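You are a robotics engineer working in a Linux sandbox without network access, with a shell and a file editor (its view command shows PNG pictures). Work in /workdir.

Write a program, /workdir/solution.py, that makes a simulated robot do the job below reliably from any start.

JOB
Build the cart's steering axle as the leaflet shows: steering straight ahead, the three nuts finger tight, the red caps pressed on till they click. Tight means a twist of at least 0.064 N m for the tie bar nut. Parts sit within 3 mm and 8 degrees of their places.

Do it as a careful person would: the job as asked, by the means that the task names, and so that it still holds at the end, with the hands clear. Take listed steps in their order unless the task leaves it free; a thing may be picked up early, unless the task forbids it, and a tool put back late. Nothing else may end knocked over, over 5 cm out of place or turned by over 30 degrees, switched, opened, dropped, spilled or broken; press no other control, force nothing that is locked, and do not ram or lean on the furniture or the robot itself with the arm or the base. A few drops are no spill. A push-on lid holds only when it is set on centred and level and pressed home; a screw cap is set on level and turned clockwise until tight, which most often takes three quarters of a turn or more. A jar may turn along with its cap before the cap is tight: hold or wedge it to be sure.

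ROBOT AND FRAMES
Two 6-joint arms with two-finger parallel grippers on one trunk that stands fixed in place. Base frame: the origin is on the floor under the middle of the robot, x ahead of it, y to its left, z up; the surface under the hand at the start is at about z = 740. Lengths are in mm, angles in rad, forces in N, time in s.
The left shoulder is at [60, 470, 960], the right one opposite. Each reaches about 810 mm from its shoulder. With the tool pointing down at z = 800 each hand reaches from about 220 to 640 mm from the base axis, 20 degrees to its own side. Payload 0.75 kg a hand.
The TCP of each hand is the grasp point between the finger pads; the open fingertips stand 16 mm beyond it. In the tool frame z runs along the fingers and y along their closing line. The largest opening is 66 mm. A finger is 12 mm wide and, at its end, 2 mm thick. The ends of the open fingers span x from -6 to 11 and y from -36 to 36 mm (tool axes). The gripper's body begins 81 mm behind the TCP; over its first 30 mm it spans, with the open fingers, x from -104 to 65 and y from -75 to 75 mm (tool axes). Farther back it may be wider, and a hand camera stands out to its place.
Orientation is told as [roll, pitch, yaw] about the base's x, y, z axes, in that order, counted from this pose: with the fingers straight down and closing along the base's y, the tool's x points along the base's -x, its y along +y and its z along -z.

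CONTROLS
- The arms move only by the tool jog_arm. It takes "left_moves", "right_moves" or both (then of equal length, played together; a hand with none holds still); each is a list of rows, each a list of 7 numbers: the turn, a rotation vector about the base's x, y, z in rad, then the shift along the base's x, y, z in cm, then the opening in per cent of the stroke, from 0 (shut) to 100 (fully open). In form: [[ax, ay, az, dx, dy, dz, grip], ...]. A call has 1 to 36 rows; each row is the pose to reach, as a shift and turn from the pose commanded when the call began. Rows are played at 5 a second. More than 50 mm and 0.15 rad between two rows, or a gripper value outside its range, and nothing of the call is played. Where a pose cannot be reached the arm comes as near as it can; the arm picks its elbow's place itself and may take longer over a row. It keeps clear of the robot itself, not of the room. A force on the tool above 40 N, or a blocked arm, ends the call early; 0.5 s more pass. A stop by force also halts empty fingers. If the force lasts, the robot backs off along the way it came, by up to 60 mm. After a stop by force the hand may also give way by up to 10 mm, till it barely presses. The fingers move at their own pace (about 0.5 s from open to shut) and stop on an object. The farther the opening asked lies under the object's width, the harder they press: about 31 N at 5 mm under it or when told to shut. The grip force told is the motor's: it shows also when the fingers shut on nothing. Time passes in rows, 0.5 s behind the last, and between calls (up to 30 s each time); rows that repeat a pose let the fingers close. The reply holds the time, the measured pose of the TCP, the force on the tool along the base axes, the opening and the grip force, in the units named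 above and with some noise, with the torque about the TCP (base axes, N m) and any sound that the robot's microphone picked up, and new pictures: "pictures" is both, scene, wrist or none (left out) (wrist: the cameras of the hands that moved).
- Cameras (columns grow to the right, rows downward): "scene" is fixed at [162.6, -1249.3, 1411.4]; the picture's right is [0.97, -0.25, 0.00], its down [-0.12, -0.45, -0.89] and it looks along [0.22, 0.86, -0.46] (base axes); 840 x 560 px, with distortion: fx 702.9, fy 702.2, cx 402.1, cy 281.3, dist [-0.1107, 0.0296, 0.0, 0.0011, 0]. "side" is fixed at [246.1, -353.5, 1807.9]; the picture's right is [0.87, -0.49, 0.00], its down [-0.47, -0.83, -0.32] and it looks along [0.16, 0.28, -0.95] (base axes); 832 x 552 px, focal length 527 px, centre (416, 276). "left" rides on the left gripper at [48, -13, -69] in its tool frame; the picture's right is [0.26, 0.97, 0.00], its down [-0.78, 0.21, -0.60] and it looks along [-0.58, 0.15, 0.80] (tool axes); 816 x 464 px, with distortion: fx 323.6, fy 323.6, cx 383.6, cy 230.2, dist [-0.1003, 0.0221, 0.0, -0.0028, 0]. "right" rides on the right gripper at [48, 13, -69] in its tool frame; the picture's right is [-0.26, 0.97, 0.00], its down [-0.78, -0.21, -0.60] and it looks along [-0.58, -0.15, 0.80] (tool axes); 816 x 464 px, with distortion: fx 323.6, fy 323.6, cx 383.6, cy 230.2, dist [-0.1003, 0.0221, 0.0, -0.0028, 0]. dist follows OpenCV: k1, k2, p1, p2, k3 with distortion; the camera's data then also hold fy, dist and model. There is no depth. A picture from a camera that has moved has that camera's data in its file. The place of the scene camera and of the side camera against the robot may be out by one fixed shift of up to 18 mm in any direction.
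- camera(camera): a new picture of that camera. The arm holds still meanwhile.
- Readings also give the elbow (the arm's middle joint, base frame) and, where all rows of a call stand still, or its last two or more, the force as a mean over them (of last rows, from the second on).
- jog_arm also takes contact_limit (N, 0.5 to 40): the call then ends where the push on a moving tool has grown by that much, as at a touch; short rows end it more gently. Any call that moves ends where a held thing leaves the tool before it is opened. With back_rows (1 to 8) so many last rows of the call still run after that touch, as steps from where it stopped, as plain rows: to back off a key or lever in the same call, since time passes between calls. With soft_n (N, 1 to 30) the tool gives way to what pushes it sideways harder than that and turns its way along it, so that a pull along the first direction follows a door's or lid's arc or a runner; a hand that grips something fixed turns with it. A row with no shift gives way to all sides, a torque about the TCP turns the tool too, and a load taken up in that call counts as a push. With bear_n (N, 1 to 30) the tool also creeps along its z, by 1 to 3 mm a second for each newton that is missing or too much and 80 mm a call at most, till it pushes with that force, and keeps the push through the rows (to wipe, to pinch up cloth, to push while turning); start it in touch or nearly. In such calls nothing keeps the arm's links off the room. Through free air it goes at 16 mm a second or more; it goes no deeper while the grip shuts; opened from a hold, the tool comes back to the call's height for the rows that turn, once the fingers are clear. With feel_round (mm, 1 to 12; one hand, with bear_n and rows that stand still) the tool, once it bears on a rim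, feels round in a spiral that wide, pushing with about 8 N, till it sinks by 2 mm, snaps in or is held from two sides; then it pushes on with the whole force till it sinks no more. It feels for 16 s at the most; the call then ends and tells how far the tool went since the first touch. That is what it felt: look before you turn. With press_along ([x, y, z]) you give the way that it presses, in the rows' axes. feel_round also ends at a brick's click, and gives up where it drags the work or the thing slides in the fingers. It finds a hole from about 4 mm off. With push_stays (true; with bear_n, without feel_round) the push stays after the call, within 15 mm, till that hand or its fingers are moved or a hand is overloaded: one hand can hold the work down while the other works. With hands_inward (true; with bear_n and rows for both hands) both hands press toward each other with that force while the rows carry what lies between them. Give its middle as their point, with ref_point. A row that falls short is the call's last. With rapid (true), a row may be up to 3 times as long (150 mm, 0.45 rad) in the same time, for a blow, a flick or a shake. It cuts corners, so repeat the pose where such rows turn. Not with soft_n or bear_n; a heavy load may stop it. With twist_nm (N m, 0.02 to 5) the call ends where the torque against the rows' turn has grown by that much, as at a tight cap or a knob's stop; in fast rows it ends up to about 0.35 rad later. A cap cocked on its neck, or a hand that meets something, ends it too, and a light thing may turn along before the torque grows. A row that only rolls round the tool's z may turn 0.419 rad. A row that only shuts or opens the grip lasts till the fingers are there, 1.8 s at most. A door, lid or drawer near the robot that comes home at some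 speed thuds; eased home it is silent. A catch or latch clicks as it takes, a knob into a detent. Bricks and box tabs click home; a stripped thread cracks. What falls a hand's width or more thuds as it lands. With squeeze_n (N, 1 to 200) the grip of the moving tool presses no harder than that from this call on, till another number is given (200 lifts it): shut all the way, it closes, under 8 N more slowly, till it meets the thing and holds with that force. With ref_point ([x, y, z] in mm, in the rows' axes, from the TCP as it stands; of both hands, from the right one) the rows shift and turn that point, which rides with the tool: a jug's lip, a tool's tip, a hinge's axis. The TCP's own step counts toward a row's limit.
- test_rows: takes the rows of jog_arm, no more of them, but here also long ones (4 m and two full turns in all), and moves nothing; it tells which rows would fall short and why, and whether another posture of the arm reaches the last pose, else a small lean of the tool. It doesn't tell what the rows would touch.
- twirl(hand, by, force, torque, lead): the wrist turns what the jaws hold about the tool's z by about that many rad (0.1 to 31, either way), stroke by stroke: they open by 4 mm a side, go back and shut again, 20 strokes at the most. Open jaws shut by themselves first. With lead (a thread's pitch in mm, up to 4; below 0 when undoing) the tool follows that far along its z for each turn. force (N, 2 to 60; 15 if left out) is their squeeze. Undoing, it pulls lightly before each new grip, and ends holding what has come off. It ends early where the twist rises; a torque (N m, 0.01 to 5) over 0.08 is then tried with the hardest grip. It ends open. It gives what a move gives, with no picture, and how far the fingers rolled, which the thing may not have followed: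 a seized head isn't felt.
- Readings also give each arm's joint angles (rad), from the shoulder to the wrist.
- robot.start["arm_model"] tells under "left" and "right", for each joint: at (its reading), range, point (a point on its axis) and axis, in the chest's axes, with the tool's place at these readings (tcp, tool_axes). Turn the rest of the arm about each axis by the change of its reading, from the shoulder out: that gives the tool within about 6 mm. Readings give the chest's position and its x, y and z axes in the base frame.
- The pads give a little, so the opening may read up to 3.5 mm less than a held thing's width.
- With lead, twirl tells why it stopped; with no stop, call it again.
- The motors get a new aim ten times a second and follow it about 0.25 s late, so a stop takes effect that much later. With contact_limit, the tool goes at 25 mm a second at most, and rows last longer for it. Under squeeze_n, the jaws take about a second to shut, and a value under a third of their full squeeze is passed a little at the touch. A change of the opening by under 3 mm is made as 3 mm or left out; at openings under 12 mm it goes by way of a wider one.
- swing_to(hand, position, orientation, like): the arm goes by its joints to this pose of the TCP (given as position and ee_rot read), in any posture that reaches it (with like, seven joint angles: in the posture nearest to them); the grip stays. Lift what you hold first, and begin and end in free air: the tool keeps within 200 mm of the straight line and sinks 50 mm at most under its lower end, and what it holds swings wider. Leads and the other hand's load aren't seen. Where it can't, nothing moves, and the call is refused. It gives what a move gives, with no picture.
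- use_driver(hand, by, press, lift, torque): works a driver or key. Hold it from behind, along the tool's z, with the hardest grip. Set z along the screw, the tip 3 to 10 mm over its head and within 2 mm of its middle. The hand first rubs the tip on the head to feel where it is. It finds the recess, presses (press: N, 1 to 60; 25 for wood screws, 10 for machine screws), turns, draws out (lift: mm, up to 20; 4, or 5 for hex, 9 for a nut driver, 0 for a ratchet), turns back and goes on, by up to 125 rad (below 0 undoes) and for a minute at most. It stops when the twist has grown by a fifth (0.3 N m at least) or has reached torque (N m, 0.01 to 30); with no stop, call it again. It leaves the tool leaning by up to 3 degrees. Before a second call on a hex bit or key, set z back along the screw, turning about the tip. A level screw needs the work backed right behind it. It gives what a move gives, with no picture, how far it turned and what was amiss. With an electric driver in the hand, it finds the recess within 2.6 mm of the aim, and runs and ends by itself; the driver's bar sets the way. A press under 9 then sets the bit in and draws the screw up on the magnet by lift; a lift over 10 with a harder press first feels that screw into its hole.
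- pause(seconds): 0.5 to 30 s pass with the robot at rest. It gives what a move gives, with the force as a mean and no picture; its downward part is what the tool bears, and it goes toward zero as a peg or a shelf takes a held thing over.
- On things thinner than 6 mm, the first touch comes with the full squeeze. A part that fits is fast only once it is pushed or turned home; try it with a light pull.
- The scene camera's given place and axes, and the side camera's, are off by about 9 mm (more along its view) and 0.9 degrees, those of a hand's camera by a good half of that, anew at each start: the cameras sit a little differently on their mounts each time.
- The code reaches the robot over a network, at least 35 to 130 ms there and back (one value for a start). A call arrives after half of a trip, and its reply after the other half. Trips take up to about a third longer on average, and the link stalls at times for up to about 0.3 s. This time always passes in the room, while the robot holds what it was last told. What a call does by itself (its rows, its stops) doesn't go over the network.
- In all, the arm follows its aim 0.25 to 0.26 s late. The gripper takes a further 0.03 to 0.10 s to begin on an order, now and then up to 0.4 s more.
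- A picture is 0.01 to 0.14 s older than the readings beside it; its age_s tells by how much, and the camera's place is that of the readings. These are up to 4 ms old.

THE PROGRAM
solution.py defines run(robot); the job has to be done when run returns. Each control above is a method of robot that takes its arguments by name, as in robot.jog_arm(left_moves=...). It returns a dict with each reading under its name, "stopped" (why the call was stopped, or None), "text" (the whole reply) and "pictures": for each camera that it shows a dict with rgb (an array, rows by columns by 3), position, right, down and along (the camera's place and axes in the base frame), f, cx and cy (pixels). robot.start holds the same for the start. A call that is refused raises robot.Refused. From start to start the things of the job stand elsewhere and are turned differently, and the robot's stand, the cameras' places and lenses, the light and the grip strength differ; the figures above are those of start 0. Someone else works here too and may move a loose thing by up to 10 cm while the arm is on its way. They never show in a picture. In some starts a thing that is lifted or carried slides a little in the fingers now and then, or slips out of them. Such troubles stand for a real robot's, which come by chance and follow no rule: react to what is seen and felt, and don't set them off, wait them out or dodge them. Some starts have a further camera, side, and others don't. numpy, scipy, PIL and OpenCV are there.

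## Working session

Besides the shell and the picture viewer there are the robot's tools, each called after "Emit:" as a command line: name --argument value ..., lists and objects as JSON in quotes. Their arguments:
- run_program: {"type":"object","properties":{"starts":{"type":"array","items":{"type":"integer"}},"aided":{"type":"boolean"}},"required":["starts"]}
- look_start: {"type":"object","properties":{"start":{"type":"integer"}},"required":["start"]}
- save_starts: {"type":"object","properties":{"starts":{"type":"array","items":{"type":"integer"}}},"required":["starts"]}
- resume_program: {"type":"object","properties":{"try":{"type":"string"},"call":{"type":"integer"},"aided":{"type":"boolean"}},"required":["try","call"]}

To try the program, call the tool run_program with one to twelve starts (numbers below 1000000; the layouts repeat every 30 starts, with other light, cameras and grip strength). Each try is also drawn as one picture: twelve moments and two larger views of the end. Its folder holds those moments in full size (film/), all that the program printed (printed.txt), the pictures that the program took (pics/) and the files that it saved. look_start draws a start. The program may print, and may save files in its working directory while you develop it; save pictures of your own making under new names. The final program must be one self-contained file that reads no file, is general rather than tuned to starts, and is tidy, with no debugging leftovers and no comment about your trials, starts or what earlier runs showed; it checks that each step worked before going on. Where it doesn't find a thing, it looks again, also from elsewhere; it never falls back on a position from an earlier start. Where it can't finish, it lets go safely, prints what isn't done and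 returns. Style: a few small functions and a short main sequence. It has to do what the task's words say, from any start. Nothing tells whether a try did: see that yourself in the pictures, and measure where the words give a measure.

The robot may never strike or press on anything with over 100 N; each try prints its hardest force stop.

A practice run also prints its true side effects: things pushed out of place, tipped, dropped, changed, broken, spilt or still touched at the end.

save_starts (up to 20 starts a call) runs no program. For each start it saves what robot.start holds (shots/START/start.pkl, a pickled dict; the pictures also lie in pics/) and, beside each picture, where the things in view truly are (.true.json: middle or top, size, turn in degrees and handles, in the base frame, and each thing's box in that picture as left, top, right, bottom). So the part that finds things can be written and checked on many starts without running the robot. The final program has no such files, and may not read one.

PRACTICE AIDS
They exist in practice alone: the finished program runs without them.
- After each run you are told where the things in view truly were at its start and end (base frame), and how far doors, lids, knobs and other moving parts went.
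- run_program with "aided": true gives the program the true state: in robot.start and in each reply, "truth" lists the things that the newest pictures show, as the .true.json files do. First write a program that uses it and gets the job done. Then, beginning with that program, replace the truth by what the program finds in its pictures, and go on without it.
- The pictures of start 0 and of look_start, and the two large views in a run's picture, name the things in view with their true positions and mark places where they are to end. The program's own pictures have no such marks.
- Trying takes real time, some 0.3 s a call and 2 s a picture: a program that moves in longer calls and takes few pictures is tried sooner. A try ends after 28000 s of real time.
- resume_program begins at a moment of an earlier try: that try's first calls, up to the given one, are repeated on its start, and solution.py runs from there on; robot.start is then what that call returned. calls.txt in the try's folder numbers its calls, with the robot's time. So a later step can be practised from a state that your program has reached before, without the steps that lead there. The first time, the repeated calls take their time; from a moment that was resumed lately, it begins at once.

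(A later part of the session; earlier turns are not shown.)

```bash
cd /workdir && cat src/f_finding.py
```

```text
# ---------------------------------------------------------------- finding the parts

class Part:
    def __init__(self, kind, T):
        self.kind, self.pose, self.seat, self.fast = kind, T, None, False

    @property
    def middle(self):
        return carry(self.pose, self.kind.middle)

    @property
    def tilt(self):
        return angle_between(self.pose[:3, 2], Z)


def disc(radius):
    return cv2.getStructuringElement(cv2.MORPH_ELLIPSE, (2 * max(1, round(radius)) + 1,) * 2)


class Relief:
    """The height of a scene over a grid."""
    CELL, CORNER, SHAPE = 1.5, np.array([-260.0, -760.0]), (500, 1014)

    def __init__(self, scene, base=None):
        self.heights = np.full(self.SHAPE, TABLE_TOP, 'f4') if base is None else base.heights.copy()
        self.grown = {0: self.heights}
        for solids, T in scene:
            for solid in solids:
                cells = self.cells(carry(T, solid.corners))
                region = tuple(slice(low, high + 1) for low, high in zip(cells.min(1), cells.max(1)))
                ground = np.mgrid[region].reshape(2, -1).T * self.CELL + self.CORNER
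                eye = np.r_[ground.mean(0), 1e5]
                rays = unit(np.c_[ground, np.zeros(len(ground))] - eye)
                tops = eye[2] + rays[:, 2] * cast(eye, rays, [([solid], T)])[0]
                self.heights[region] = np.maximum(self.heights[region], tops.reshape(self.heights[region].shape))

    def cells(self, points):
        cells = ((points[..., :2] - self.CORNER) / self.CELL).round().astype(int)
        return np.moveaxis(cells.clip(0, np.array(self.SHAPE) - 1), -1, 0)

    def under(self, points, margin=0):
        """The greatest height within a margin of each point."""
        if margin not in self.grown:
            self.grown[margin] = cv2.dilate(self.heights, disc(margin / self.CELL))
        return self.grown[margin][tuple(self.cells(points))]

    def clearance(self, points, margin=0):
        return (points[..., 2] - self.under(points, margin)).min(-1)


JIG_RELIEF = Relief([(JIG[1:], np.eye(4))])


class Patch:
    """The piece of a picture round a place, as evidence for colours: 1 for, -1 against, 0 if explained or hidden."""
    SIZE = 101

    def __init__(self, view, middle, radius, scene):
        self.eye, self.distance, self.scale = view.eye, norm(middle - view.eye), (self.SIZE - 1) / 2 / radius
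        self.axes = righting(view.eye - middle)
        grid = (np.mgrid[:self.SIZE, :self.SIZE].reshape(2, -1).T - self.SIZE // 2) / self.scale
        points = middle + grid @ self.axes[:2]
        far, met = cast(view.eye, unit(points - view.eye), scene + view.fingers)
        self.far, self.met = (a.reshape(self.SIZE, -1) for a in (far, met))
        pixels = view.pixels(points).reshape(self.SIZE, -1, 2)
        self.inside = view.inside(pixels) & (norm(view.flat(points), axis=1) < 1.8).reshape(self.SIZE, -1)
        self.stretch = norm(points - view.eye, axis=1).reshape(self.SIZE, -1) / self.distance
        self.channels, self.images = view.colours(pixels), {}
        wood = max(WOOD_COLOURS, key=lambda wood: (self.met == wood).sum())
        around = self.channels[:, (self.met == wood) & self.inside & (self.channels[0] > 50)]
        if around.shape[1] > 2000:
            gains = np.median(around[0] / np.maximum(around, 1), 1) * WOOD_COLOURS[wood] / WOOD_COLOURS[wood][0]
            self.channels *= gains.clip(0.85, 1.2)[:, None, None]

    def evidence(self, colour):
        if colour not in self.images:
            image = TESTS[colour](*self.channels).clip(-1, 1)
            alike = np.isin(self.met, [colour, 'paper', 'hand', 'mirror', ''] + LOOKALIKES.get(colour, []))
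            image = np.where(cv2.dilate(alike.astype('u1'), disc(1.5 * self.scale)), image.clip(None, 0), image)
            closed = cv2.morphologyEx((image > 0).astype('u1'), cv2.MORPH_CLOSE, disc(self.scale * (6 if colour == 'brass' else 1)))
            image = np.where(ndimage.binary_fill_holes(closed), image.clip(0.7), image)
            self.images[colour] = cv2.GaussianBlur(image.astype('f4'), (0, 0), 0.8)
        return self.images[colour]

    def project(self, points):
        """The cells that points fall on, and whether they can be seen."""
        local = (points - self.eye) @ self.axes.T
        cells = (local[..., :2] * (self.distance * self.scale / (-local[..., 2:]).clip(1)) + self.SIZE / 2).astype(int)
        within = ((cells >= 0) & (cells < self.SIZE)).all(-1)
        cells = tuple(np.moveaxis(cells.clip(0, self.SIZE - 1), -1, 0))
        return cells, within & self.inside[cells] & (self.far[cells] > self.stretch[cells] * -local[..., 2] - 8)

    def vote(self, colour, points, areas):
        """The evidence over the area that each set of surface patches covers, and that area."""
        cells, seen = self.project(points)
        covered = (areas @ self.axes[2]).clip(0)
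        if colour in ('white', 'rim'):
            covered *= (unit(areas)[..., 2] * 2 + (0.7 if colour == 'white' else -0.3)).clip(0, 1)
        return (self.evidence(colour)[cells] * seen * covered).sum(-1), (covered * np.where(seen, 1, 0.3)).sum(-1)


def agreement(kind, poses, patches):
    """For each pose, the area over which the pictures agree with a part's colours less that where they do not, and its area."""
    total = np.zeros((2, len(poses)))
    for colour, points, areas in kind.marks:
        points, areas = carry(poses, points), areas @ np.swapaxes(poses[:, :3, :3], 1, 2)
        total += np.sum([patch.vote(colour, points, areas) for patch in patches], 0)
    return total


def posed(kind, middles, rotations):
    return pose(middles - rotations @ kind.middle, rotations)


def rested(kind, poses, relief):
    return shifted(poses, -relief.clearance(carry(poses, kind.skin))[..., None] * Z)


def search(kind, guess, spread, tilts, patches, relief):
    """The pose near a guessed middle, at rest with about one of these tilts, that agrees best with the pictures."""
    random, count = np.random.default_rng(0), 500 if kind.turns > 1 else 2500
    first, last = random.uniform(-np.pi, np.pi, (2, count)) * (0.07 if kind is LEAFLET else 1)
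    rotations = Rotation.from_euler('ZYZ', np.c_[first, random.choice(tilts, count), last]).as_matrix()
    poses = rested(kind, posed(kind, guess + random.normal(0, spread / 2, (count, 3)), rotations), relief)
    shift, angle, free = spread / 3, 0.35, Z if len(tilts) == 1 else 1
    for _ in range(9):
        overlap, area = agreement(kind, poses, patches)
        afloat = abs(relief.clearance(carry(poses, kind.skin)))
        best = poses[np.argsort(0.025 * afloat.clip(0, 8) * area.mean() - overlap)[:20]]
        shift, angle, children = shift * 0.7, angle * 0.72, best[(random.random(200) ** 2 * 20).astype(int)]
        middles = carry(children, [kind.middle])[:, 0] + random.normal(0, shift, (200, 3)) * (1, 1, 0.5)
        children = posed(kind, middles, turn(random.normal(0, angle, (200, 3)) * free) @ children[:, :3, :3])
        floating = 0 if len(tilts) == 1 else 80
        poses = np.concatenate([best, children[:floating], rested(kind, children[floating:], relief)])
    return best[0]


def fit_edges(bodies, views, scene, spread, reaches):
    """Fits the values that place some bodies to their edges. Gives the values and the share of the edges that fits."""
    values = np.zeros(len(spread))
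    for reach in reaches:
        placed = bodies(values)
        edges = [(view, rank, view.edges(*body, scene + placed, reach)) for view in views for rank, body in enumerate(placed)]

        def misses(values):
            placed = bodies(values)
            return np.concatenate([view.misses(found, placed[rank][1]) for view, rank, found in edges])
        values = solve(misses, values, 0, np.maximum(spread, 1e-4), max(reach / 3, 0.6), 5)[0]
    return values, np.exp(-misses(values) ** 2).sum() / max(sum(len(found[0]) for *_, found in edges), 12)


def refine(kind, T, views, scene, spread, reaches, frame=None):
    """Fits a part's pose, free by a spread of shifts and turns in a frame. Gives it and the share of its edges that fits."""
    frame = pose(carry(T, kind.middle)) if frame is None else frame
    own = inverse(frame) @ T
    change, share = fit_edges(lambda six: [(kind.solids, frame @ nudge(six) @ own)], views, scene, spread, reaches)
    return frame @ nudge(change) @ own, share


def flipped(kind, T):
    return T @ pose(Z * kind.height, turn(X * np.pi))


def hollowness(T, views):
    """How much darker the middle of a cap's lower face looks than its rim, in the views that show that face."""
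    values = []
    for view in views:
        if unit(T[:3, 3] - view.eye) @ T[:3, 2] > 0.25:
            rings = np.array([np.c_[circle(0, 0, radius), np.zeros(32)] for radius in (4.5, 8.6)])
            inner, outer = view.colours(view.pixels(carry(T, rings)))[0]
            values.append(1 - np.percentile(inner, 25) / max(np.median(outer), 1))
    return values


def right_way_round(kind, T, views):
    """Settles which end of a round part is which."""
    other = flipped(kind, T)
    if kind is CAP:
        votes = [value - 0.2 for value in hollowness(T, views)] + [0.2 - value for value in hollowness(other, views)]
        return T if sum(votes) >= 0 else other
    return other if kind.even and T[2, 2] < 0 else T


def squared(kind, T):
    """The same pose of a round part with its y axis level, or of the tie bar with its ends as they are fitted."""
    if kind is TIE_BAR:
        return T @ pose(rotation=turn(Z * np.pi * (T[0, 0] < 0)))
    return T @ pose(rotation=turn(Z * np.arctan2(T[2, 1], T[2, 0] + 1e-6))) if kind.turns > 6 else T


def propped(kind, T, relief):
    """Whether there is something that a part at this pose could lean on."""
    points = carry(T, kind.skin)
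    return relief.under(points, 3).max() - relief.under(points).min() > 2 and kind is not TIE_BAR


def locate(kind, guess, spread, views, scene, relief):
    """A part's pose near a guessed middle, how well it agrees with the pictures (up to 1) and how much of them it explains."""
    patches, found = [Patch(view, guess, kind.radius + 1.5 * spread, scene) for view in views], []
    for tilts in kind.rests + [kind.slants]:
        level = len(tilts) == 1
        T = search(kind, guess, spread, tilts, patches, relief)
        spreads = [3, 3, 0.4, 0, 0, 0.3] if level else [3, 3, 1.5] + [3 / kind.radius] * 3
        T, share = refine(kind, T, views, scene, spreads, (5, 3, 2) if kind.turns > 1 else (12, 6, 3, 2))
        overlap, area = agreement(kind, T[None], patches)[:, 0]
        if level or propped(kind, T, relief):
            found.append((T, overlap / max(area, 1), max(overlap, 0) * (share + 0.3) * (1.1 if level else 1)))
        if found[0][1] < -0.3:
            break
    T, score, merit = max(found, key=lambda entry: entry[2])
    return squared(kind, right_way_round(kind, T, views)), score, merit


def sightings(colour, height, views, scene):
    """The places, most telling first, where the pictures show a colour that the scene does not explain."""
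    heat = np.zeros(np.array(Relief.SHAPE) // 4 + 1)
    flat = np.mgrid[-1.5:1.6:0.008, -0.8:0.8:0.008].transpose(1, 2, 0)
    for view in views:
        pixels = view.distort(flat)
        shown = flat[(TESTS[colour](*view.colours(pixels)) > 0.3) & view.inside(pixels)]
        rays = view.rays(shown)
        far, keep = cast(view.eye, rays, scene + view.fingers)[0], True
        for aside in circle(0, 0, 0.01, 4):
            keep &= np.isin(cast(view.eye, view.rays(shown + aside), scene + view.fingers)[1], ['board', 'table']) & (far < 480)
        points = view.eye + rays[keep] * (far[keep] + height / rays[keep, 2])[:, None]
        own = np.zeros_like(heat)
        np.add.at(own, tuple(JIG_RELIEF.cells(points) // 4), (far[keep] * 0.008) ** 2)
        heat += np.sqrt(ndimage.gaussian_filter(own, 4 if colour == 'black' else 1.2))
    peaks = np.argwhere((heat == ndimage.maximum_filter(heat, 5)) & (heat > 1))
    places = (peaks[np.argsort(-heat[tuple(peaks.T)])] * 4 + 1.5) * Relief.CELL + Relief.CORNER
    places = places[(places[:, 0] > -186) & (abs(places[:, 1] + 40) < 600)]
    return np.c_[places, JIG_RELIEF.under(places) + height]


def best_views(views, place, scene, count):
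    """The nearest views that show a place, from different sides."""
    def shows(view):
        around = place + 10 * np.array([Z, X, -X, Y, -Y])
        far = cast(view.eye, unit(around + 6 * Z - view.eye), scene + view.fingers)[0]
        return view.inside(view.pixels(around), 5).all() and (far > norm(place - view.eye) - 30).sum() >= 4
    left, chosen = [view for view in views if shows(view)], []
    while left and len(chosen) < count:
        chosen.append(min(left, key=lambda view: norm(view.eye - place) + sum(
            300 * max(0, 0.5 - angle_between(view.eye - place, other.eye - place)) for other in chosen)))
        left.remove(chosen[-1])
    return chosen


class Bench:
    """The jig and the parts that have been found."""
    WANTED = [(TIE_BAR, 1), (YOKE, 1), (LEFT_KNUCKLE, 1), (RIGHT_KNUCKLE, 1), (DRAWBAR_PIN, 1), (CAP, 3), (SPACER, 3),
              (WASHER, 3), (COLLAR, 3), (NUT, 3)]

    def __init__(self, arms):
        self.arms, self.views, self.beam, self.lost = arms, [], Part(BEAM, np.eye(4)), np.zeros(3)
        self.parts = [Part(LEAFLET, pose((205, -80, 0)))]

    def of(self, kind):
        return [part for part in self.parts if part.kind is kind]

    @property
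    def tied(self):
        return any(bar.seat for bar in self.of(TIE_BAR))

    def loose(self, kind):
        return [part for part in self.of(kind) if not part.seat]

    def occupant(self, kind, seat):
        return next((part for part in self.of(kind) if part.seat and norm(part.pose[:3, 3] - seat.pose[:3, 3]) < 20), None)

    def nearest_arm(self, place):
        return min(self.arms, key=lambda arm: norm(place - arm.shoulder) + 25 * arm.parked)

    def strike_off(self, part):
        self.parts.remove(part)
        self.lost = part.middle * (1, 1, 0)

    def scene(self, without=None):
        carried = [without] + [arm.load for arm in self.arms]
        return [(JIG, np.eye(4))] + [(part.kind.solids, part.pose) for part in self.parts if part not in carried]

    def relief(self, without=None):
        return Relief(self.scene(without)[1:], JIG_RELIEF)

    def missing(self):
        return [kind for kind, count in self.WANTED if len(self.of(kind)) < count]

    def swing(self, link, angle):
        """Notes a link's angle, and with that the places of what rides on it or is tied to it."""
        fitted = [part for part in self.parts if part.seat]
        for part in fitted:
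            if part is link or (self.tied and link.kind in LINKS and part.kind in LINKS):
                play = 0 if part is link else 0.02
                part.pose = pose(part.pose[:3, 3], turn(Z * np.clip(yaw_of(part.pose), angle - play, angle + play)))
        for part in fitted:
            part.pose = pose(part.seat.pose[:3, 3], part.pose[:3, :3])

    def track(self, view, host, sweep=0.15):
        """Measures how a host has swung, if it is a link. Gives the shift by which this view sees the whole axle displaced."""
        if host.kind in LINKS:
            swings = np.arange(-round(sweep / 0.03), round(sweep / 0.03) + 1) * 0.03
            poses = host.pose @ pose(rotation=turn(Z * swings[:, None]))
            others = [(JIG, np.eye(4))] + [(part.kind.solids, part.pose) for part in self.parts if part is not host]
            overlap, area = agreement(host.kind, poses, [Patch(view, host.pose[:3, 3], 100, others)])
            self.swing(host, yaw_of(poses[(overlap + 0.12 * area.mean() * (swings == 0)).argmax()]))
        angle = yaw_of(host.pose)

        def bodies(values):
            self.swing(host, angle + values[3])
            return [(part.kind.solids, shifted(part.pose, values[:3])) for part in [self.beam] + self.parts if part.seat or part is self.beam]
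        scene = [(JIG[:1], np.eye(4))] + [(part.kind.solids, part.pose) for part in self.parts if not part.seat]
        values, share = fit_edges(bodies, [view], scene, [1, 1, 0.5, 0.05], (10, 5, 3, 2) if host.kind in LINKS else (5, 3, 2))
        self.swing(host, angle + values[3])
        say('track', host.kind.name, round(share, 2), values[:3], round(np.degrees(angle + values[3]), 1))  # dev
        event('track', host.kind, shifted(host.pose, values[:3]), [view], self.parts, self.parts.index(host) if host in self.parts else -1)  # dev
        return values[:3]

    def identify(self, kinds, place, spread, views):
        """Adds the part of one of these kinds that the views show at a place, if any."""
        scene, relief = self.scene(), self.relief()
        views = best_views(views, place, scene, 3)
        if len(views) > 1:
            found = [(*locate(kind, place, spread, views, scene, relief), kind) for kind in kinds]
            T, score, _, kind = max(found, key=lambda entry: entry[2])
            if score > 0.3:
                self.parts.append(Part(kind, T))

    def take_stock(self, views, kinds):
        """Looks in these views for the parts that are missing."""
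        for kind, places in ((TIE_BAR, [BAR_REST]), (WASHER, PEGS)):
            for place in places if kind in kinds and kind in self.missing() else []:
                self.identify([kind], place + kind.middle, 6, views)
        for kind in kinds:
            if kind in self.missing():
                height = 30 if kind is DRAWBAR_PIN else 5
                for place in sightings(kind.colour, height, views, self.scene())[:8]:
                    if kind in self.missing():
                        spread = 40 if kind.turns == 1 else 30 if kind is DRAWBAR_PIN else 12
                        self.identify([rival for rival in self.missing() if rival.colour == kind.colour], place, spread, views)

    def find_leaflet(self):
        guess, scene = LEAFLET.middle + (240, -30, 0), self.scene()[:1]
        views = [best_views(self.views, np.array([225.0, y, 10.0]), scene, 2) for y in (-300, -150, 0, 150, 250)]
        patches = [Patch(view, guess * (1, 1, 0) - 70 * X, 400, scene) for view in dict.fromkeys(sum(views, []))]
        self.of(LEAFLET)[0].pose = search(LEAFLET, guess, 130, [0], patches, Relief([]))
```

```bash
cd /workdir && cat src/g_moving.py src/h_planning.py
```

```text
# ---------------------------------------------------------------- moving about and looking

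RAISE = np.array([0, -1.0, 0, 0, 1.0, 0])
PARKING = pose((250, 0, -10), DOWN)


class Trouble(Exception):
    """A step did not go as it should, and may be tried again."""


class Stuck(Exception):
    """The job cannot be finished."""


def travel(bench, arm, goal, picture=False):
    """Takes the tool to a pose, over everything that stands between, once the other arm is out of the way."""
    for other in bench.arms:
        if other is not arm and not other.parked:
            park(bench, other)
    hop(bench, arm, goal, picture)


def hop(bench, arm, goal, picture=False):
    relief, points = bench.relief(arm.load), arm.hand_points()
    way = np.linspace(arm.q, arm.joints(goal), 30)
    for lift in np.arange(0, 0.5, 0.02):
        if relief.clearance(carry(arm.tool(way + lift * RAISE), points), 9).min() > 16:
            break
    if not arm.follow([way[0] + lift * RAISE, way[-1] + lift * RAISE, way[-1]] if lift else [way[-1]], picture=picture):
        raise Trouble(f'the {arm.hand} arm was stopped on its way')


def park(bench, arm):
    hop(bench, arm, shifted(PARKING, arm.shoulder))
    arm.parked = True


def look_at(bench, arm, place, distance, earlier=(), floor=45):
    """A picture of a place, with the hand turned otherwise than at the earlier tool poses."""
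    bearing = np.arctan2(*(place - arm.shoulder)[1::-1])
    angles = np.mgrid[bearing:bearing + 1, -0.6:0.31:0.15, -1.6:1.61:0.2].reshape(3, -1).T
    rotations = np.tile(Rotation.from_euler('ZYZ', angles).as_matrix() @ DOWN, (4, 1, 1))
    sights, further = rotations @ unit(np.array([-0.25, 0.1 * arm.side, 0.96])), np.repeat([1, 1.15, 1.35, 1.7], len(angles))
    tools = pose(place - sights * (distance * further)[:, None] - rotations @ arm.mount[:3, 3], rotations)
    cost = 4 * further - 2 * -sights[:, 2] + 0.1 * norm(arm.joints(tools) - arm.q, axis=1)
    for tool in earlier:
        apart = Rotation.from_matrix(rotations @ tool[:3, :3].T).magnitude()
        cost += np.exp(-apart / 0.5) + np.exp(-angle_between(sights, place - carry(tool, arm.mount[:3, 3])) / 0.3)
    clear = bench.relief(arm.load).clearance(carry(tools, arm.hand_points()), 18) > floor
    cost[~(clear & arm.reaches(tools))] = np.inf
    if np.isinf(cost.min()):
        raise Trouble(f'the {arm.hand} hand cannot look at {place.round()}')
    travel(bench, arm, tools[cost.argmin()], picture=True)
    return arm.look()


def find_jig(bench, arm):
    """Places the arm roughly against the jig. Gives a view of the beam and what was known of the arm's errors before."""
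    views, found = [], []
    for x, y in ((0, 0), (0, 40), (-60, 0), (60, 0), (0, -80), (0, 100)):
        views.append(look_at(bench, arm, np.array([x, y * arm.side, 0.0]), 320, [view.tool for view in views], 70))
        found.append((*find_beam(views[-1]), views[-1]))
        score, beam_pose, view = max(found, key=lambda entry: entry[0])
        if score > 0.6 or (score > 0.45 and len(views) > 2):
            prior = arm.errors - np.r_[beam_pose[:3, 3], np.zeros(15)]
            arm.errors[:3] = carry(inverse(beam_pose), arm.shoulder)
            arm.errors[3] -= yaw_of(beam_pose)
            return view, prior
    raise Stuck(f'the {arm.hand} camera does not find the beam')


def calibrate(bench, arm):
    """Learns the arm's errors from views of the jig, which then go on over this arm's half of the table."""
    view, prior = find_jig(bench, arm)
    views = [view]
    fit_errors(arm, views, prior, (20, 12, 7, 4))
    for x, y, distance in SURVEY:
        place = np.array([x, y * arm.side, 0.0])
        views.append(look_at(bench, arm, place, distance, [view.tool for view in views if view.aims_near(place)]))
        fit_errors(arm, views, prior, (20, 12, 7, 4) if len(views) < 5 else (10, 5))
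    if np.median(fit_errors(arm, views, prior, (3, 2.5))) < 0.4:
        raise Stuck(f"the {arm.hand} camera's pictures do not fit the jig")
    bench.views += views


SURVEY = [(0, 60, 280), (0, 100, 240), (40, 40, 260), (0, 130, 180), (0, 85, 180), (130, 150, 260), (-90, 160, 240), (-90, 180, 240),
          (140, 260, 260), (150, 400, 280), (120, 420, 280), (-60, 400, 260), (-60, 380, 260)]

# ---------------------------------------------------------------- planning grasps

PAD = np.array([3.4, 0, 13.0])
LEANS = np.arange(-24, 24) * np.pi / 24
YAWS = turn(Z * np.arange(8)[:, None] * np.pi / 4)
HOVER, ROOM, PLAY = 40.0, 12.0, 7.0
SPOTS = [np.array([x, y, 0.0]) for x in (-100, -72, 75, 105) for y in range(-360, 361, 40)]


class Seat:
    """Where a part belongs on another, how far over that place it has to start, and how far over it it is let go."""

    def __init__(self, host, place, rise, drop=0):
        self.host, self.place, self.rise, self.drop = host, place, rise, drop

    @property
    def pose(self):
        return pose(carry(self.host.pose, self.place))


class Plan:
    """One carry: the hand, its poses at the grasp and at the release, the part's width and its pose at the release."""

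    def __init__(self, cost, arm, tool, release=None, width=0, goal=None, final=False):
        self.cost, self.arm, self.tool, self.release = cost, arm, tool, release
        self.width, self.goal, self.final = width, goal, final


@functools.cache
def grasps(kind):
    """Tool poses in the part's frame for each grip and lean, with their widths and costs.

    A grip at no height is taken with the fingertips' lowest corners on the ground.
    """
    points, closings, widths, costs = (np.array(column, float) for column in zip(*kind.grips))
    ahead = unit(np.cross(closings, -Z))
    rotations = np.stack([ahead, closings, np.cross(ahead, closings)], -1)[:, None] @ turn(Y * LEANS[:, None])
    low = 3 * (LEANS / 0.25).clip(-1, 1)
    corners = np.c_[PAD[0] - low, 0 * low, FINGERTIPS[0, 2] + (5 - abs(low)) * np.tan(abs(LEANS).clip(0, 1))]
    pads = np.where(points[:, None, 2:] > 0, PAD, corners)
    return pose(points[:, None] - (rotations @ pads[..., None])[..., 0], rotations), widths, costs[:, None] + np.minimum(2 * LEANS ** 2, 1)


def access(arm, kind, T, relief, rise, room):
    """For each grasp on a part at this pose, its cost and the tool's pose, at the best of the part's turns."""
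    own, widths, _ = grasps(kind)
    spins = pose(rotation=turn(Z * np.arange(kind.turns)[:, None] * 2 * np.pi / kind.turns))
    tools = (T @ spins)[:, None, None] @ own
    costs = np.full(tools.shape[:3], np.inf)
    for grip, width in enumerate(widths):
        able = (tools[:, grip, :, 2, 2] < -0.55) & (abs(tools[:, grip, :, 2, 1]) < 0.45)
        if able.any():
            able[able] = arm.reaches(tools[:, grip][able]) & arm.reaches(shifted(tools[:, grip][able], Z * rise))
        if able.any():
            costs[:, grip][able] = hand_cost(arm, tools[:, grip][able], width + room, relief)
    best = costs.argmin(0)
    return costs.min(0), np.take_along_axis(tools, best[None, ..., None, None], 0)[0]


def hand_cost(arm, tools, width, relief):
    """How awkward these poses are for an open hand: leaning, stretched out, twisted, close to things or with a flat view."""
    points, q = carry(tools, hand_points(width)), arm.joints(tools)
    body = points[:, :len(BODY_SKIN)]
    cost = 6 * (1 + tools[:, 2, 2]) + 6 * tools[:, 2, 1] ** 2 + 0.1 * q[:, 5] ** 2 + 0.3 * q[:, 3] ** 2 + 3 * (0.85 - q[:, 2]).clip(0)
    cost += 0.5 * (unit(PAD - arm.mount[:3, 3]) @ tools[:, 2, :3].T).clip(None, -0.2) ** -2 - 0.5
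    cost += 1.0 * (relief.clearance(points, 4.5) < -1) + 1.0 * (relief.clearance(body, 9) < 10)
    return np.where((relief.clearance(points, 1.5) > -1) & (relief.clearance(body, 4.5) > 2), cost, np.inf)


def pair(arm, part, pick, put, slips=(0,), final=False):
    """The best plan with one grasp for both ends, or with leans that differ by a few steps for a tilted release."""
    _, widths, costs = grasps(part.kind)
    totals = np.array([pick[0] + costs + np.roll(put[0], -slip, 1) + 0.4 * slip ** 2 for slip in slips])
    slip, grip, lean = np.unravel_index(totals.argmin(), totals.shape)
    tool, release = pick[1][grip, lean], put[1][grip, (lean + slips[slip]) % len(LEANS)]
    return Plan(totals.min(), arm, tool, release, widths[grip], release @ inverse(tool) @ part.pose, final)


def free_places(bench, part, toward, rotations):
    """The part's poses at free places on the board, those on its way toward a place first."""
    kind, relief = part.kind, bench.relief(part)
    spots = sorted(SPOTS, key=lambda spot: norm(spot - toward) + 0.6 * norm(spot - part.middle))
    poses = rested(kind, np.concatenate([posed(kind, spot, rotations) for spot in spots]), relief)
    points = carry(poses, kind.skin)
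    return poses[(abs(relief.under(points, 18)) < 0.5).all(1) & (abs(relief.under(points)) < 0.5).all(1)]


def plan_carry(bench, part, seat, arms=None):
    """The best way to take a part to its seat, or else to a place on the board from which that is easier."""
    kind, around, relief = part.kind, bench.relief(), bench.relief(part)
    picks = {arm: access(arm, kind, part.pose, around, HOVER, ROOM) for arm in arms or bench.arms}
    puts = {arm: access(arm, kind, shifted(seat.pose, Z * seat.drop), relief, seat.rise + 10, PLAY) for arm in bench.arms}
    for costs, _ in puts.values():
        costs += 300 * LEANS ** 2 * (kind is NUT)
    best = min((pair(arm, part, picks[arm], puts[arm], final=True) for arm in picks), key=lambda plan: plan.cost)
    if best.cost < 3.5 or kind is TIE_BAR:
        return best
    slips, good = range(-3, 4) if kind.turns > 1 else (0,), 0
    rotations = YAWS @ turn(Y * np.pi / 2) if part.tilt > 2.1 else YAWS[:1] if kind.turns > 6 else YAWS
    for stage in free_places(bench, part, seat.pose[:3, 3], rotations)[:160]:
        there = {arm: access(arm, kind, stage, relief, HOVER, ROOM) for arm in bench.arms}
        over = {arm: access(arm, kind, shifted(stage, Z * seat.drop), relief, HOVER, ROOM) if seat.drop else there[arm] for arm in picks}
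        plan = min((pair(arm, part, picks[arm], over[arm], slips) for arm in picks), key=lambda plan: plan.cost)
        onward = min(pair(arm, part, there[arm], puts[arm]).cost for arm in bench.arms)
        plan.cost += 2 + (onward if stage[2, 2] > 0.5 else min(onward, 20))
        best, good = min(best, plan, key=lambda plan: plan.cost), good + np.isfinite(plan.cost)
        if good > 12:
            break
    return best


def plan_haul(bench, part, goal):
    """The best way to hold a part by its handle, from where it is to a goal."""
    handle, ends = Part(part.kind.handle, part.pose), ((part.pose, bench.relief()), (goal, bench.relief(part)))
    return min((pair(arm, handle, *[access(arm, handle.kind, T, relief, HOVER, ROOM) for T, relief in ends])
                for arm in bench.arms), key=lambda plan: plan.cost)


def plan_touch(bench, place):
    """The best way to reach a place high on the axle: with the hand upright, and the arm bent enough to move finely."""
    plans, leans = [], np.arange(0, 0.7, 0.02)
    for arm in bench.arms:
        rotations = turn(Z * np.arctan2(*(place - arm.shoulder)[1::-1])) @ turn(-Y * leans[:, None]) @ DOWN
        tools = pose(place - rotations @ PAD, rotations)
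        costs = leans + 0.5 * (0.9 - arm.joints(tools)[:, 2]).clip(0) + 10 * ~arm.reaches(shifted(tools, Z * 30))
        plans.append(Plan(costs.min(), arm, tools[costs.argmin()]))
    return min(plans, key=lambda plan: plan.cost)


def handy_angle(bench, link):
    """The angle of a link at which a hand works well at its stud, with a liking for the angle that it has."""
    def cost(angle):
        place = link.pose[:3, 3] + turn(Z * angle) @ (LEVER, 0, 20)
        return plan_touch(bench, place).cost + 0.05 * (angle != now) + 0.03 * abs(angle) + 0.01 * abs(angle - now)
    now = yaw_of(link.pose)
    return min([now, *np.linspace(-1.1, 1.1, 11)], key=cost)
```

```bash
cd /workdir && cat src/i_actions.py
```

```text
# ---------------------------------------------------------------- picking up and putting down

def examine(bench, part, views):
    """Takes a part's pose from fresh views, or strikes it off the bench if they do not show it."""
    T, score, _ = locate(part.kind, part.middle, 6 + part.kind.radius / 6, views, bench.scene(part), bench.relief(part))
    say('examine', part.kind.name, round(score, 2), carry(T, part.kind.middle), 'moved', carry(T, part.kind.middle) - part.middle, 'tilt', round(np.degrees(angle_between(T[:3, 2], Z))))  # dev
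    event('examine', part.kind, T, views, bench.parts, bench.parts.index(part))  # dev
    if score < 0.35:
        bench.strike_off(part)
        raise Trouble(f'the {part.kind.name} is not where it was seen')
    part.pose = T


def feasible(plan, part):
    if np.isinf(plan.cost):
        raise Trouble(f'no hand can take the {part.kind.name}')
    return plan


def approach(bench, part, seat):
    """Looks at a part from two sides, ending over it. Gives the plan to carry it."""
    plan = feasible(plan_carry(bench, part, seat), part)
    arm, hover = plan.arm, shifted(plan.tool, Z * HOVER)
    views = [look_at(bench, arm, part.middle, 125 + 0.6 * part.kind.radius, [hover] * 2, 12)]
    arm.width = min(STROKE, plan.width + 30)
    travel(bench, arm, hover, picture=True)
    examine(bench, part, views + [arm.look()])
    plan = feasible(plan_carry(bench, part, seat, [arm]), part)
    say('plan', arm.hand, round(plan.cost, 1), plan.final, plan.goal[:3, 3], 'tilt', round(np.degrees(angle_between(plan.tool[:3, 2], -Z))))  # dev
    return plan


def take_hold(bench, part, plan):
    """Comes down on a part and shuts the fingers, which centre it between them."""
    arm, hover = plan.arm, shifted(plan.tool, Z * HOVER)
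    arm.width = plan.width + ROOM
    if norm(gap(arm.tool(), hover) * (1, 1, 1, 60, 60, 60)) > 15:
        travel(bench, arm, hover)
    arm.slide(shifted(plan.tool, Z * 18))
    arm.slide(shifted(plan.tool, Z * 8))
    arm.slide(plan.tool, touch=True)
    say('at grasp', gap(plan.tool, arm.tool()) * [1, 1, 1, 57, 57, 57])  # dev
    arm.trim(plan.tool, tolerance=1.8, tries=2)
    if bench.relief(part).clearance(carry(plan.tool, hand_points(arm.width))) < 0.5:
        arm.slide(shifted(plan.tool, -3 * Z), touch=True)
    arm.grip(0)
    say('gripped', gap(plan.tool, arm.tool()) * [1, 1, 1, 57, 57, 57], arm.opening, 'of', plan.width)  # dev
    arm.load, arm.held = part, inverse(arm.tool()) @ part.pose
    arm.held[1, 3] = (inverse(plan.tool) @ part.pose)[1, 3]


def pick_up(bench, part, plan):
    take_hold(bench, part, plan)
    if not plan.arm.holds(plan.width):
        let_go(plan.arm, max(plan.width, plan.arm.opening), HOVER)
        raise Trouble(f'the fingers have missed the {part.kind.name}')
    plan.arm.slide(shifted(plan.tool, Z * HOVER), picture=True)
    check_hold(bench, plan.arm, plan.width)


def check_hold(bench, arm, width):
    """Makes sure that the part is in the hand, and measures how it lies there."""
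    view, kind = arm.look(), arm.load.kind
    if not arm.holds(width):
        raise Trouble(f'the {kind.name} is not between the fingers')
    spread = [2, 0.3, 0.8, 0.01, 0.03, 0.02] if kind.turns > 1 else [2, 0.3, 1.5, 0.02, 0.06, 0.06]
    T, share = refine(kind, arm.carried, [view], bench.scene(), spread, (14, 8, 4, 2.5), arm.tool() @ pose(PAD))
    event('held', kind, T, [view], bench.parts, bench.parts.index(arm.load))  # dev
    held = inverse(arm.tool()) @ T
    say('in hand', round(share, 2), arm.opening, carry(held @ inverse(arm.held), PAD) - PAD, np.degrees(turn_of(held @ inverse(arm.held))))  # dev
    arm.held, arm.load.pose = held, T


def let_go(arm, width, rise):
    """Takes the load off the arm's springs, opens the fingers and lifts the hand for a picture."""
    arm.slack = np.zeros(6)
    arm.follow([arm.q], touch=True)
    if arm.load is not None:
        arm.load.pose, arm.load = arm.carried, None
    arm.grip(width + PLAY)
    arm.rise(rise, picture=True)


def lower(arm, goal, **options):
    """Moves the held part straight to a pose. Gives how far from it the part stays."""
    arm.slide(goal @ inverse(arm.held), **options)
    return arm.carried[:3, 3] - goal[:3, 3]


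def set_down(bench, arm, goal, width):
    part, goal = arm.load, rested(arm.load.kind, goal, bench.relief())
    travel(bench, arm, shifted(goal, Z * 25) @ inverse(arm.held))
    lower(arm, shifted(goal, Z * 6))
    lower(arm, shifted(goal, -Z), touch=True)
    say('set down', gap(goal, arm.carried) * [1, 1, 1, 57, 57, 57])  # dev
    let_go(arm, width, HOVER)
    examine(bench, part, [arm.look()])


def seek(bench, kind):
    """Looks for a missing part, first round where the last one went missing and then over the whole table."""
    near = bench.nearest_arm(bench.lost)
    sweep = [(arm, np.array([x, y * arm.side, 0.0]), 0.8 * distance) for arm in sorted(bench.arms, key=lambda arm: arm is not near)
             for x, y, distance in SURVEY[::-1]]
    views = []
    for arm, place, distance in [(near, bench.lost, distance) for distance in (220, 220, 260, 150)] + sweep:
        with contextlib.suppress(Trouble):
            views.append(look_at(bench, arm, place, distance, [view.tool for view in views if view.aims_near(place)], 25))
        if len(views) % 2 == 0:
            bench.take_stock(views[-6:], [kind])
        if kind not in bench.missing():
            return
    if not bench.loose(kind):
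        raise Stuck(f'no {kind.name} is to be found')


def recover(bench, seat=None):
    """After trouble: lays down what a hand still holds, and strikes off what it has lost, unless that is in its seat."""
    for arm in bench.arms:
        part = arm.load
        if part is not None:
            part.pose = arm.carried
            arm.rise(max(10, PIN_TOP + 15 - part.pose[2, 3]), picture=True)
            if arm.opening > 8:
                lay_aside(bench, arm)
                continue
            arm.load = None
            if seat and norm((part.pose - seat.pose)[:2, 3]) < 12:
                check_seat(bench, arm, part, seat)
            else:
                bench.strike_off(part)


def lay_aside(bench, arm):
    part = arm.load
    poses = pose([BAR_REST]) if part.kind is TIE_BAR else free_places(bench, part, part.middle, YAWS @ part.pose[:3, :3])[:200]
    tools = shifted(poses, Z * 8) @ inverse(arm.held)
    costs = hand_cost(arm, tools, arm.opening + PLAY, bench.relief()).clip(0, 100)
    costs += 1000 * ~(arm.reaches(shifted(tools, -8 * Z)) & arm.reaches(shifted(tools, Z * HOVER)))
    set_down(bench, arm, poses[costs.argmin()], arm.opening)


# ---------------------------------------------------------------- fitting parts

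def likeliest(tried):
    """The offset from the sighted place at which a pin most likely is, given those at which it was not."""
    offsets = np.mgrid[-4:4.1:0.25, -4:4.1:0.25, 0:1].reshape(3, -1).T
    odds = np.exp(-(norm(offsets, axis=1) / 2.6) ** 2)
    for offset in tried:
        odds *= 1 - 0.7 * np.exp(-(norm((offsets - offset)[:, :2], axis=1) / 1.8) ** 2)
    return offsets[odds.argmax()]


def line_up(bench, plan, seat, aside):
    """Looks at the held part and its host, and holds it just over its pin. Gives its pose in the seat as the camera sees that."""
    arm = plan.arm
    lower(arm, pose(seat.pose[:3, 3] + aside + Z * (seat.rise + 8), plan.goal[:3, :3]), picture=True)
    check_hold(bench, arm, plan.width)
    shift = bench.track(arm.look(), seat.host)
    goal = pose(seat.pose[:3, 3] + shift, plan.goal[:3, :3])
    lower(arm, shifted(goal, aside + Z * (seat.rise + 3.5)))
    arm.trim(shifted(goal, aside + Z * (seat.rise + 3)), arm.held, 0.8)
    say('lined up', aside[:2], gap(goal, arm.carried) * [1, 1, 1, 57, 57, 57])  # dev
    return goal


def offers(bench, plan, seat, depth):
    """Lowers the held part on its pin again and again, round about the sighted place. Yields its pose in the seat and its miss."""
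    arm, tried = plan.arm, []
    travel(bench, arm, shifted(plan.goal, Z * (seat.rise + 20)) @ inverse(arm.held))
    for _ in range(12):
        aside = likeliest(tried)
        goal = line_up(bench, plan, seat, aside)
        miss = lower(arm, shifted(goal, aside + Z * (seat.rise - depth)), touch=True)
        say('threading', gap(goal, arm.carried) * [1, 1, 1, 57, 57, 57], 'rise', seat.rise, arm.reply[arm.hand + '_force'])  # dev
        yield goal, miss
        tried.append(aside + miss)
        arm.rise(14)
    raise Trouble(f'the {arm.load.kind.name} does not go on its pin')


def slide_down(arm, goal):
    """Takes a part that is started on its pin down to its seat, pushing harder and rocking it where it binds."""
    stalls = 0
    while stalls < 6:
        start = arm.carried[2, 3] - goal[2, 3]
        if start < 2.5:
            return
        over, rock = max(start - 16, -2.5 - 2 * min(stalls, 3)), turn(Z * 1.9 * stalls) @ X * 0.025 * (stalls > 1)
        left = over + lower(arm, pose(goal[:3, 3] + Z * over, turn(rock) @ goal[:3, :3]), touch=True)[2]
        say('down', stalls, gap(goal, arm.carried) * [1, 1, 1, 57, 57, 57], arm.reply[arm.hand + '_force'])  # dev
        stalls += left > start - 4
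    raise Trouble(f'the {arm.load.kind.name} sticks on its pin')


def seat_score(bench, part, view):
    """How well a picture agrees with a part lying in its seat."""
    shift, scene = bench.track(view, part if part.kind in LINKS else part.seat.host), bench.scene(part)
    T, share = refine(part.kind, shifted(part.pose, shift), [view], scene, [0.5, 0.5, 4, 0.01, 0.01, 0.01], (12, 6, 3, 2), part.seat.pose)
    overlap, area = agreement(part.kind, T[None], [Patch(view, part.middle, part.kind.radius + 15, scene)])[:, 0]
    say('seat', part.kind.name, round(overlap / max(area, 1), 2), round(share, 2), T[:3, 3] - shift - part.seat.pose[:3, 3])  # dev
    event('seat', part.kind, T, [view], bench.parts, bench.parts.index(part))  # dev
    return overlap / max(area, 1)


def check_seat(bench, arm, part, seat):
    """Makes sure, from several sides if need be, that a part that has left the hand lies in its seat. A nut is felt for later."""
    part.pose, part.seat = pose(seat.pose[:3, 3], righting(part.pose[:3, 2]) @ part.pose[:3, :3]), seat
    views = [arm.look()]
    if part.kind is NUT:
        bench.track(views[0], seat.host, 0.3)
        return
    scores = [seat_score(bench, part, views[-1])]
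    for distance in (190, 150, 230):
        if max(scores) < 0.1:
            views.append(look_at(bench, arm, part.middle, distance + 0.5 * part.kind.radius, [view.tool for view in views], 20))
            scores.append(seat_score(bench, part, views[-1]))
    if max(scores) < -0.2:
        bench.strike_off(part)
        raise Trouble(f'the {part.kind.name} is not in its seat')


def slide_on(bench, plan, seat):
    """Slides the held part down its pin or stud."""
    arm, part = plan.arm, plan.arm.load
    goal = next(goal for goal, miss in offers(bench, plan, seat, 8) if miss[2] < 3.8 and norm(miss[:2]) < 4)
    slide_down(arm, shifted(goal, Z * seat.drop))
    let_go(arm, plan.width, max(seat.rise + 10, HOVER))
    check_seat(bench, arm, part, seat)


def draw_near(bench, bar, seat):
    """Draws the tie bar along its rests, if that makes for a much better grip."""
    def cost(T):
        lying, bar.pose = bar.pose, T
        carrying, bar.pose = plan_carry(bench, bar, seat).cost, lying
        return carrying + (0 if T is lying else 2 + plan_haul(bench, bar, T).cost / 4)
    goal = min([bar.pose] + [pose(np.add(BAR_REST, (-10, 40 * arm.side, 0))) for arm in bench.arms], key=cost)
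    if goal is not bar.pose:
        arm = plan_haul(bench, bar, goal).arm
        examine(bench, bar, [look_at(bench, arm, carry(bar.pose, Y * 70 * arm.side), 230)])
        plan = feasible(plan_haul(bench, bar, goal), bar)
        take_hold(bench, bar, plan)
        plan.arm.slide(plan.release)
        plan.arm.trim(plan.release, tolerance=12)
        let_go(plan.arm, plan.width + 5, HOVER)
        bar.pose = goal


def fit(bench, kind, seat, method=slide_on):
    """Fetches a part of this kind, by way of the board if need be, and fits it. Gives the part in the seat."""
    recover(bench, seat)
    for _ in range(4):
        if bench.occupant(kind, seat):
            return bench.occupant(kind, seat)
        mark(bench, kind.name)  # dev
        if kind in bench.missing():
            seek(bench, kind)
        part = min(bench.loose(kind), key=lambda part: plan_carry(bench, part, seat).cost)
        if kind is TIE_BAR:
            draw_near(bench, part, seat)
        plan = approach(bench, part, seat)
        pick_up(bench, part, plan)
        if plan.final:
            plan.goal = shifted(plan.goal, -Z * seat.drop)
            method(bench, plan, seat)
        else:
            set_down(bench, plan.arm, plan.release @ plan.arm.held, plan.width)
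    raise Trouble(f'the {kind.name} has not come to its seat')
```

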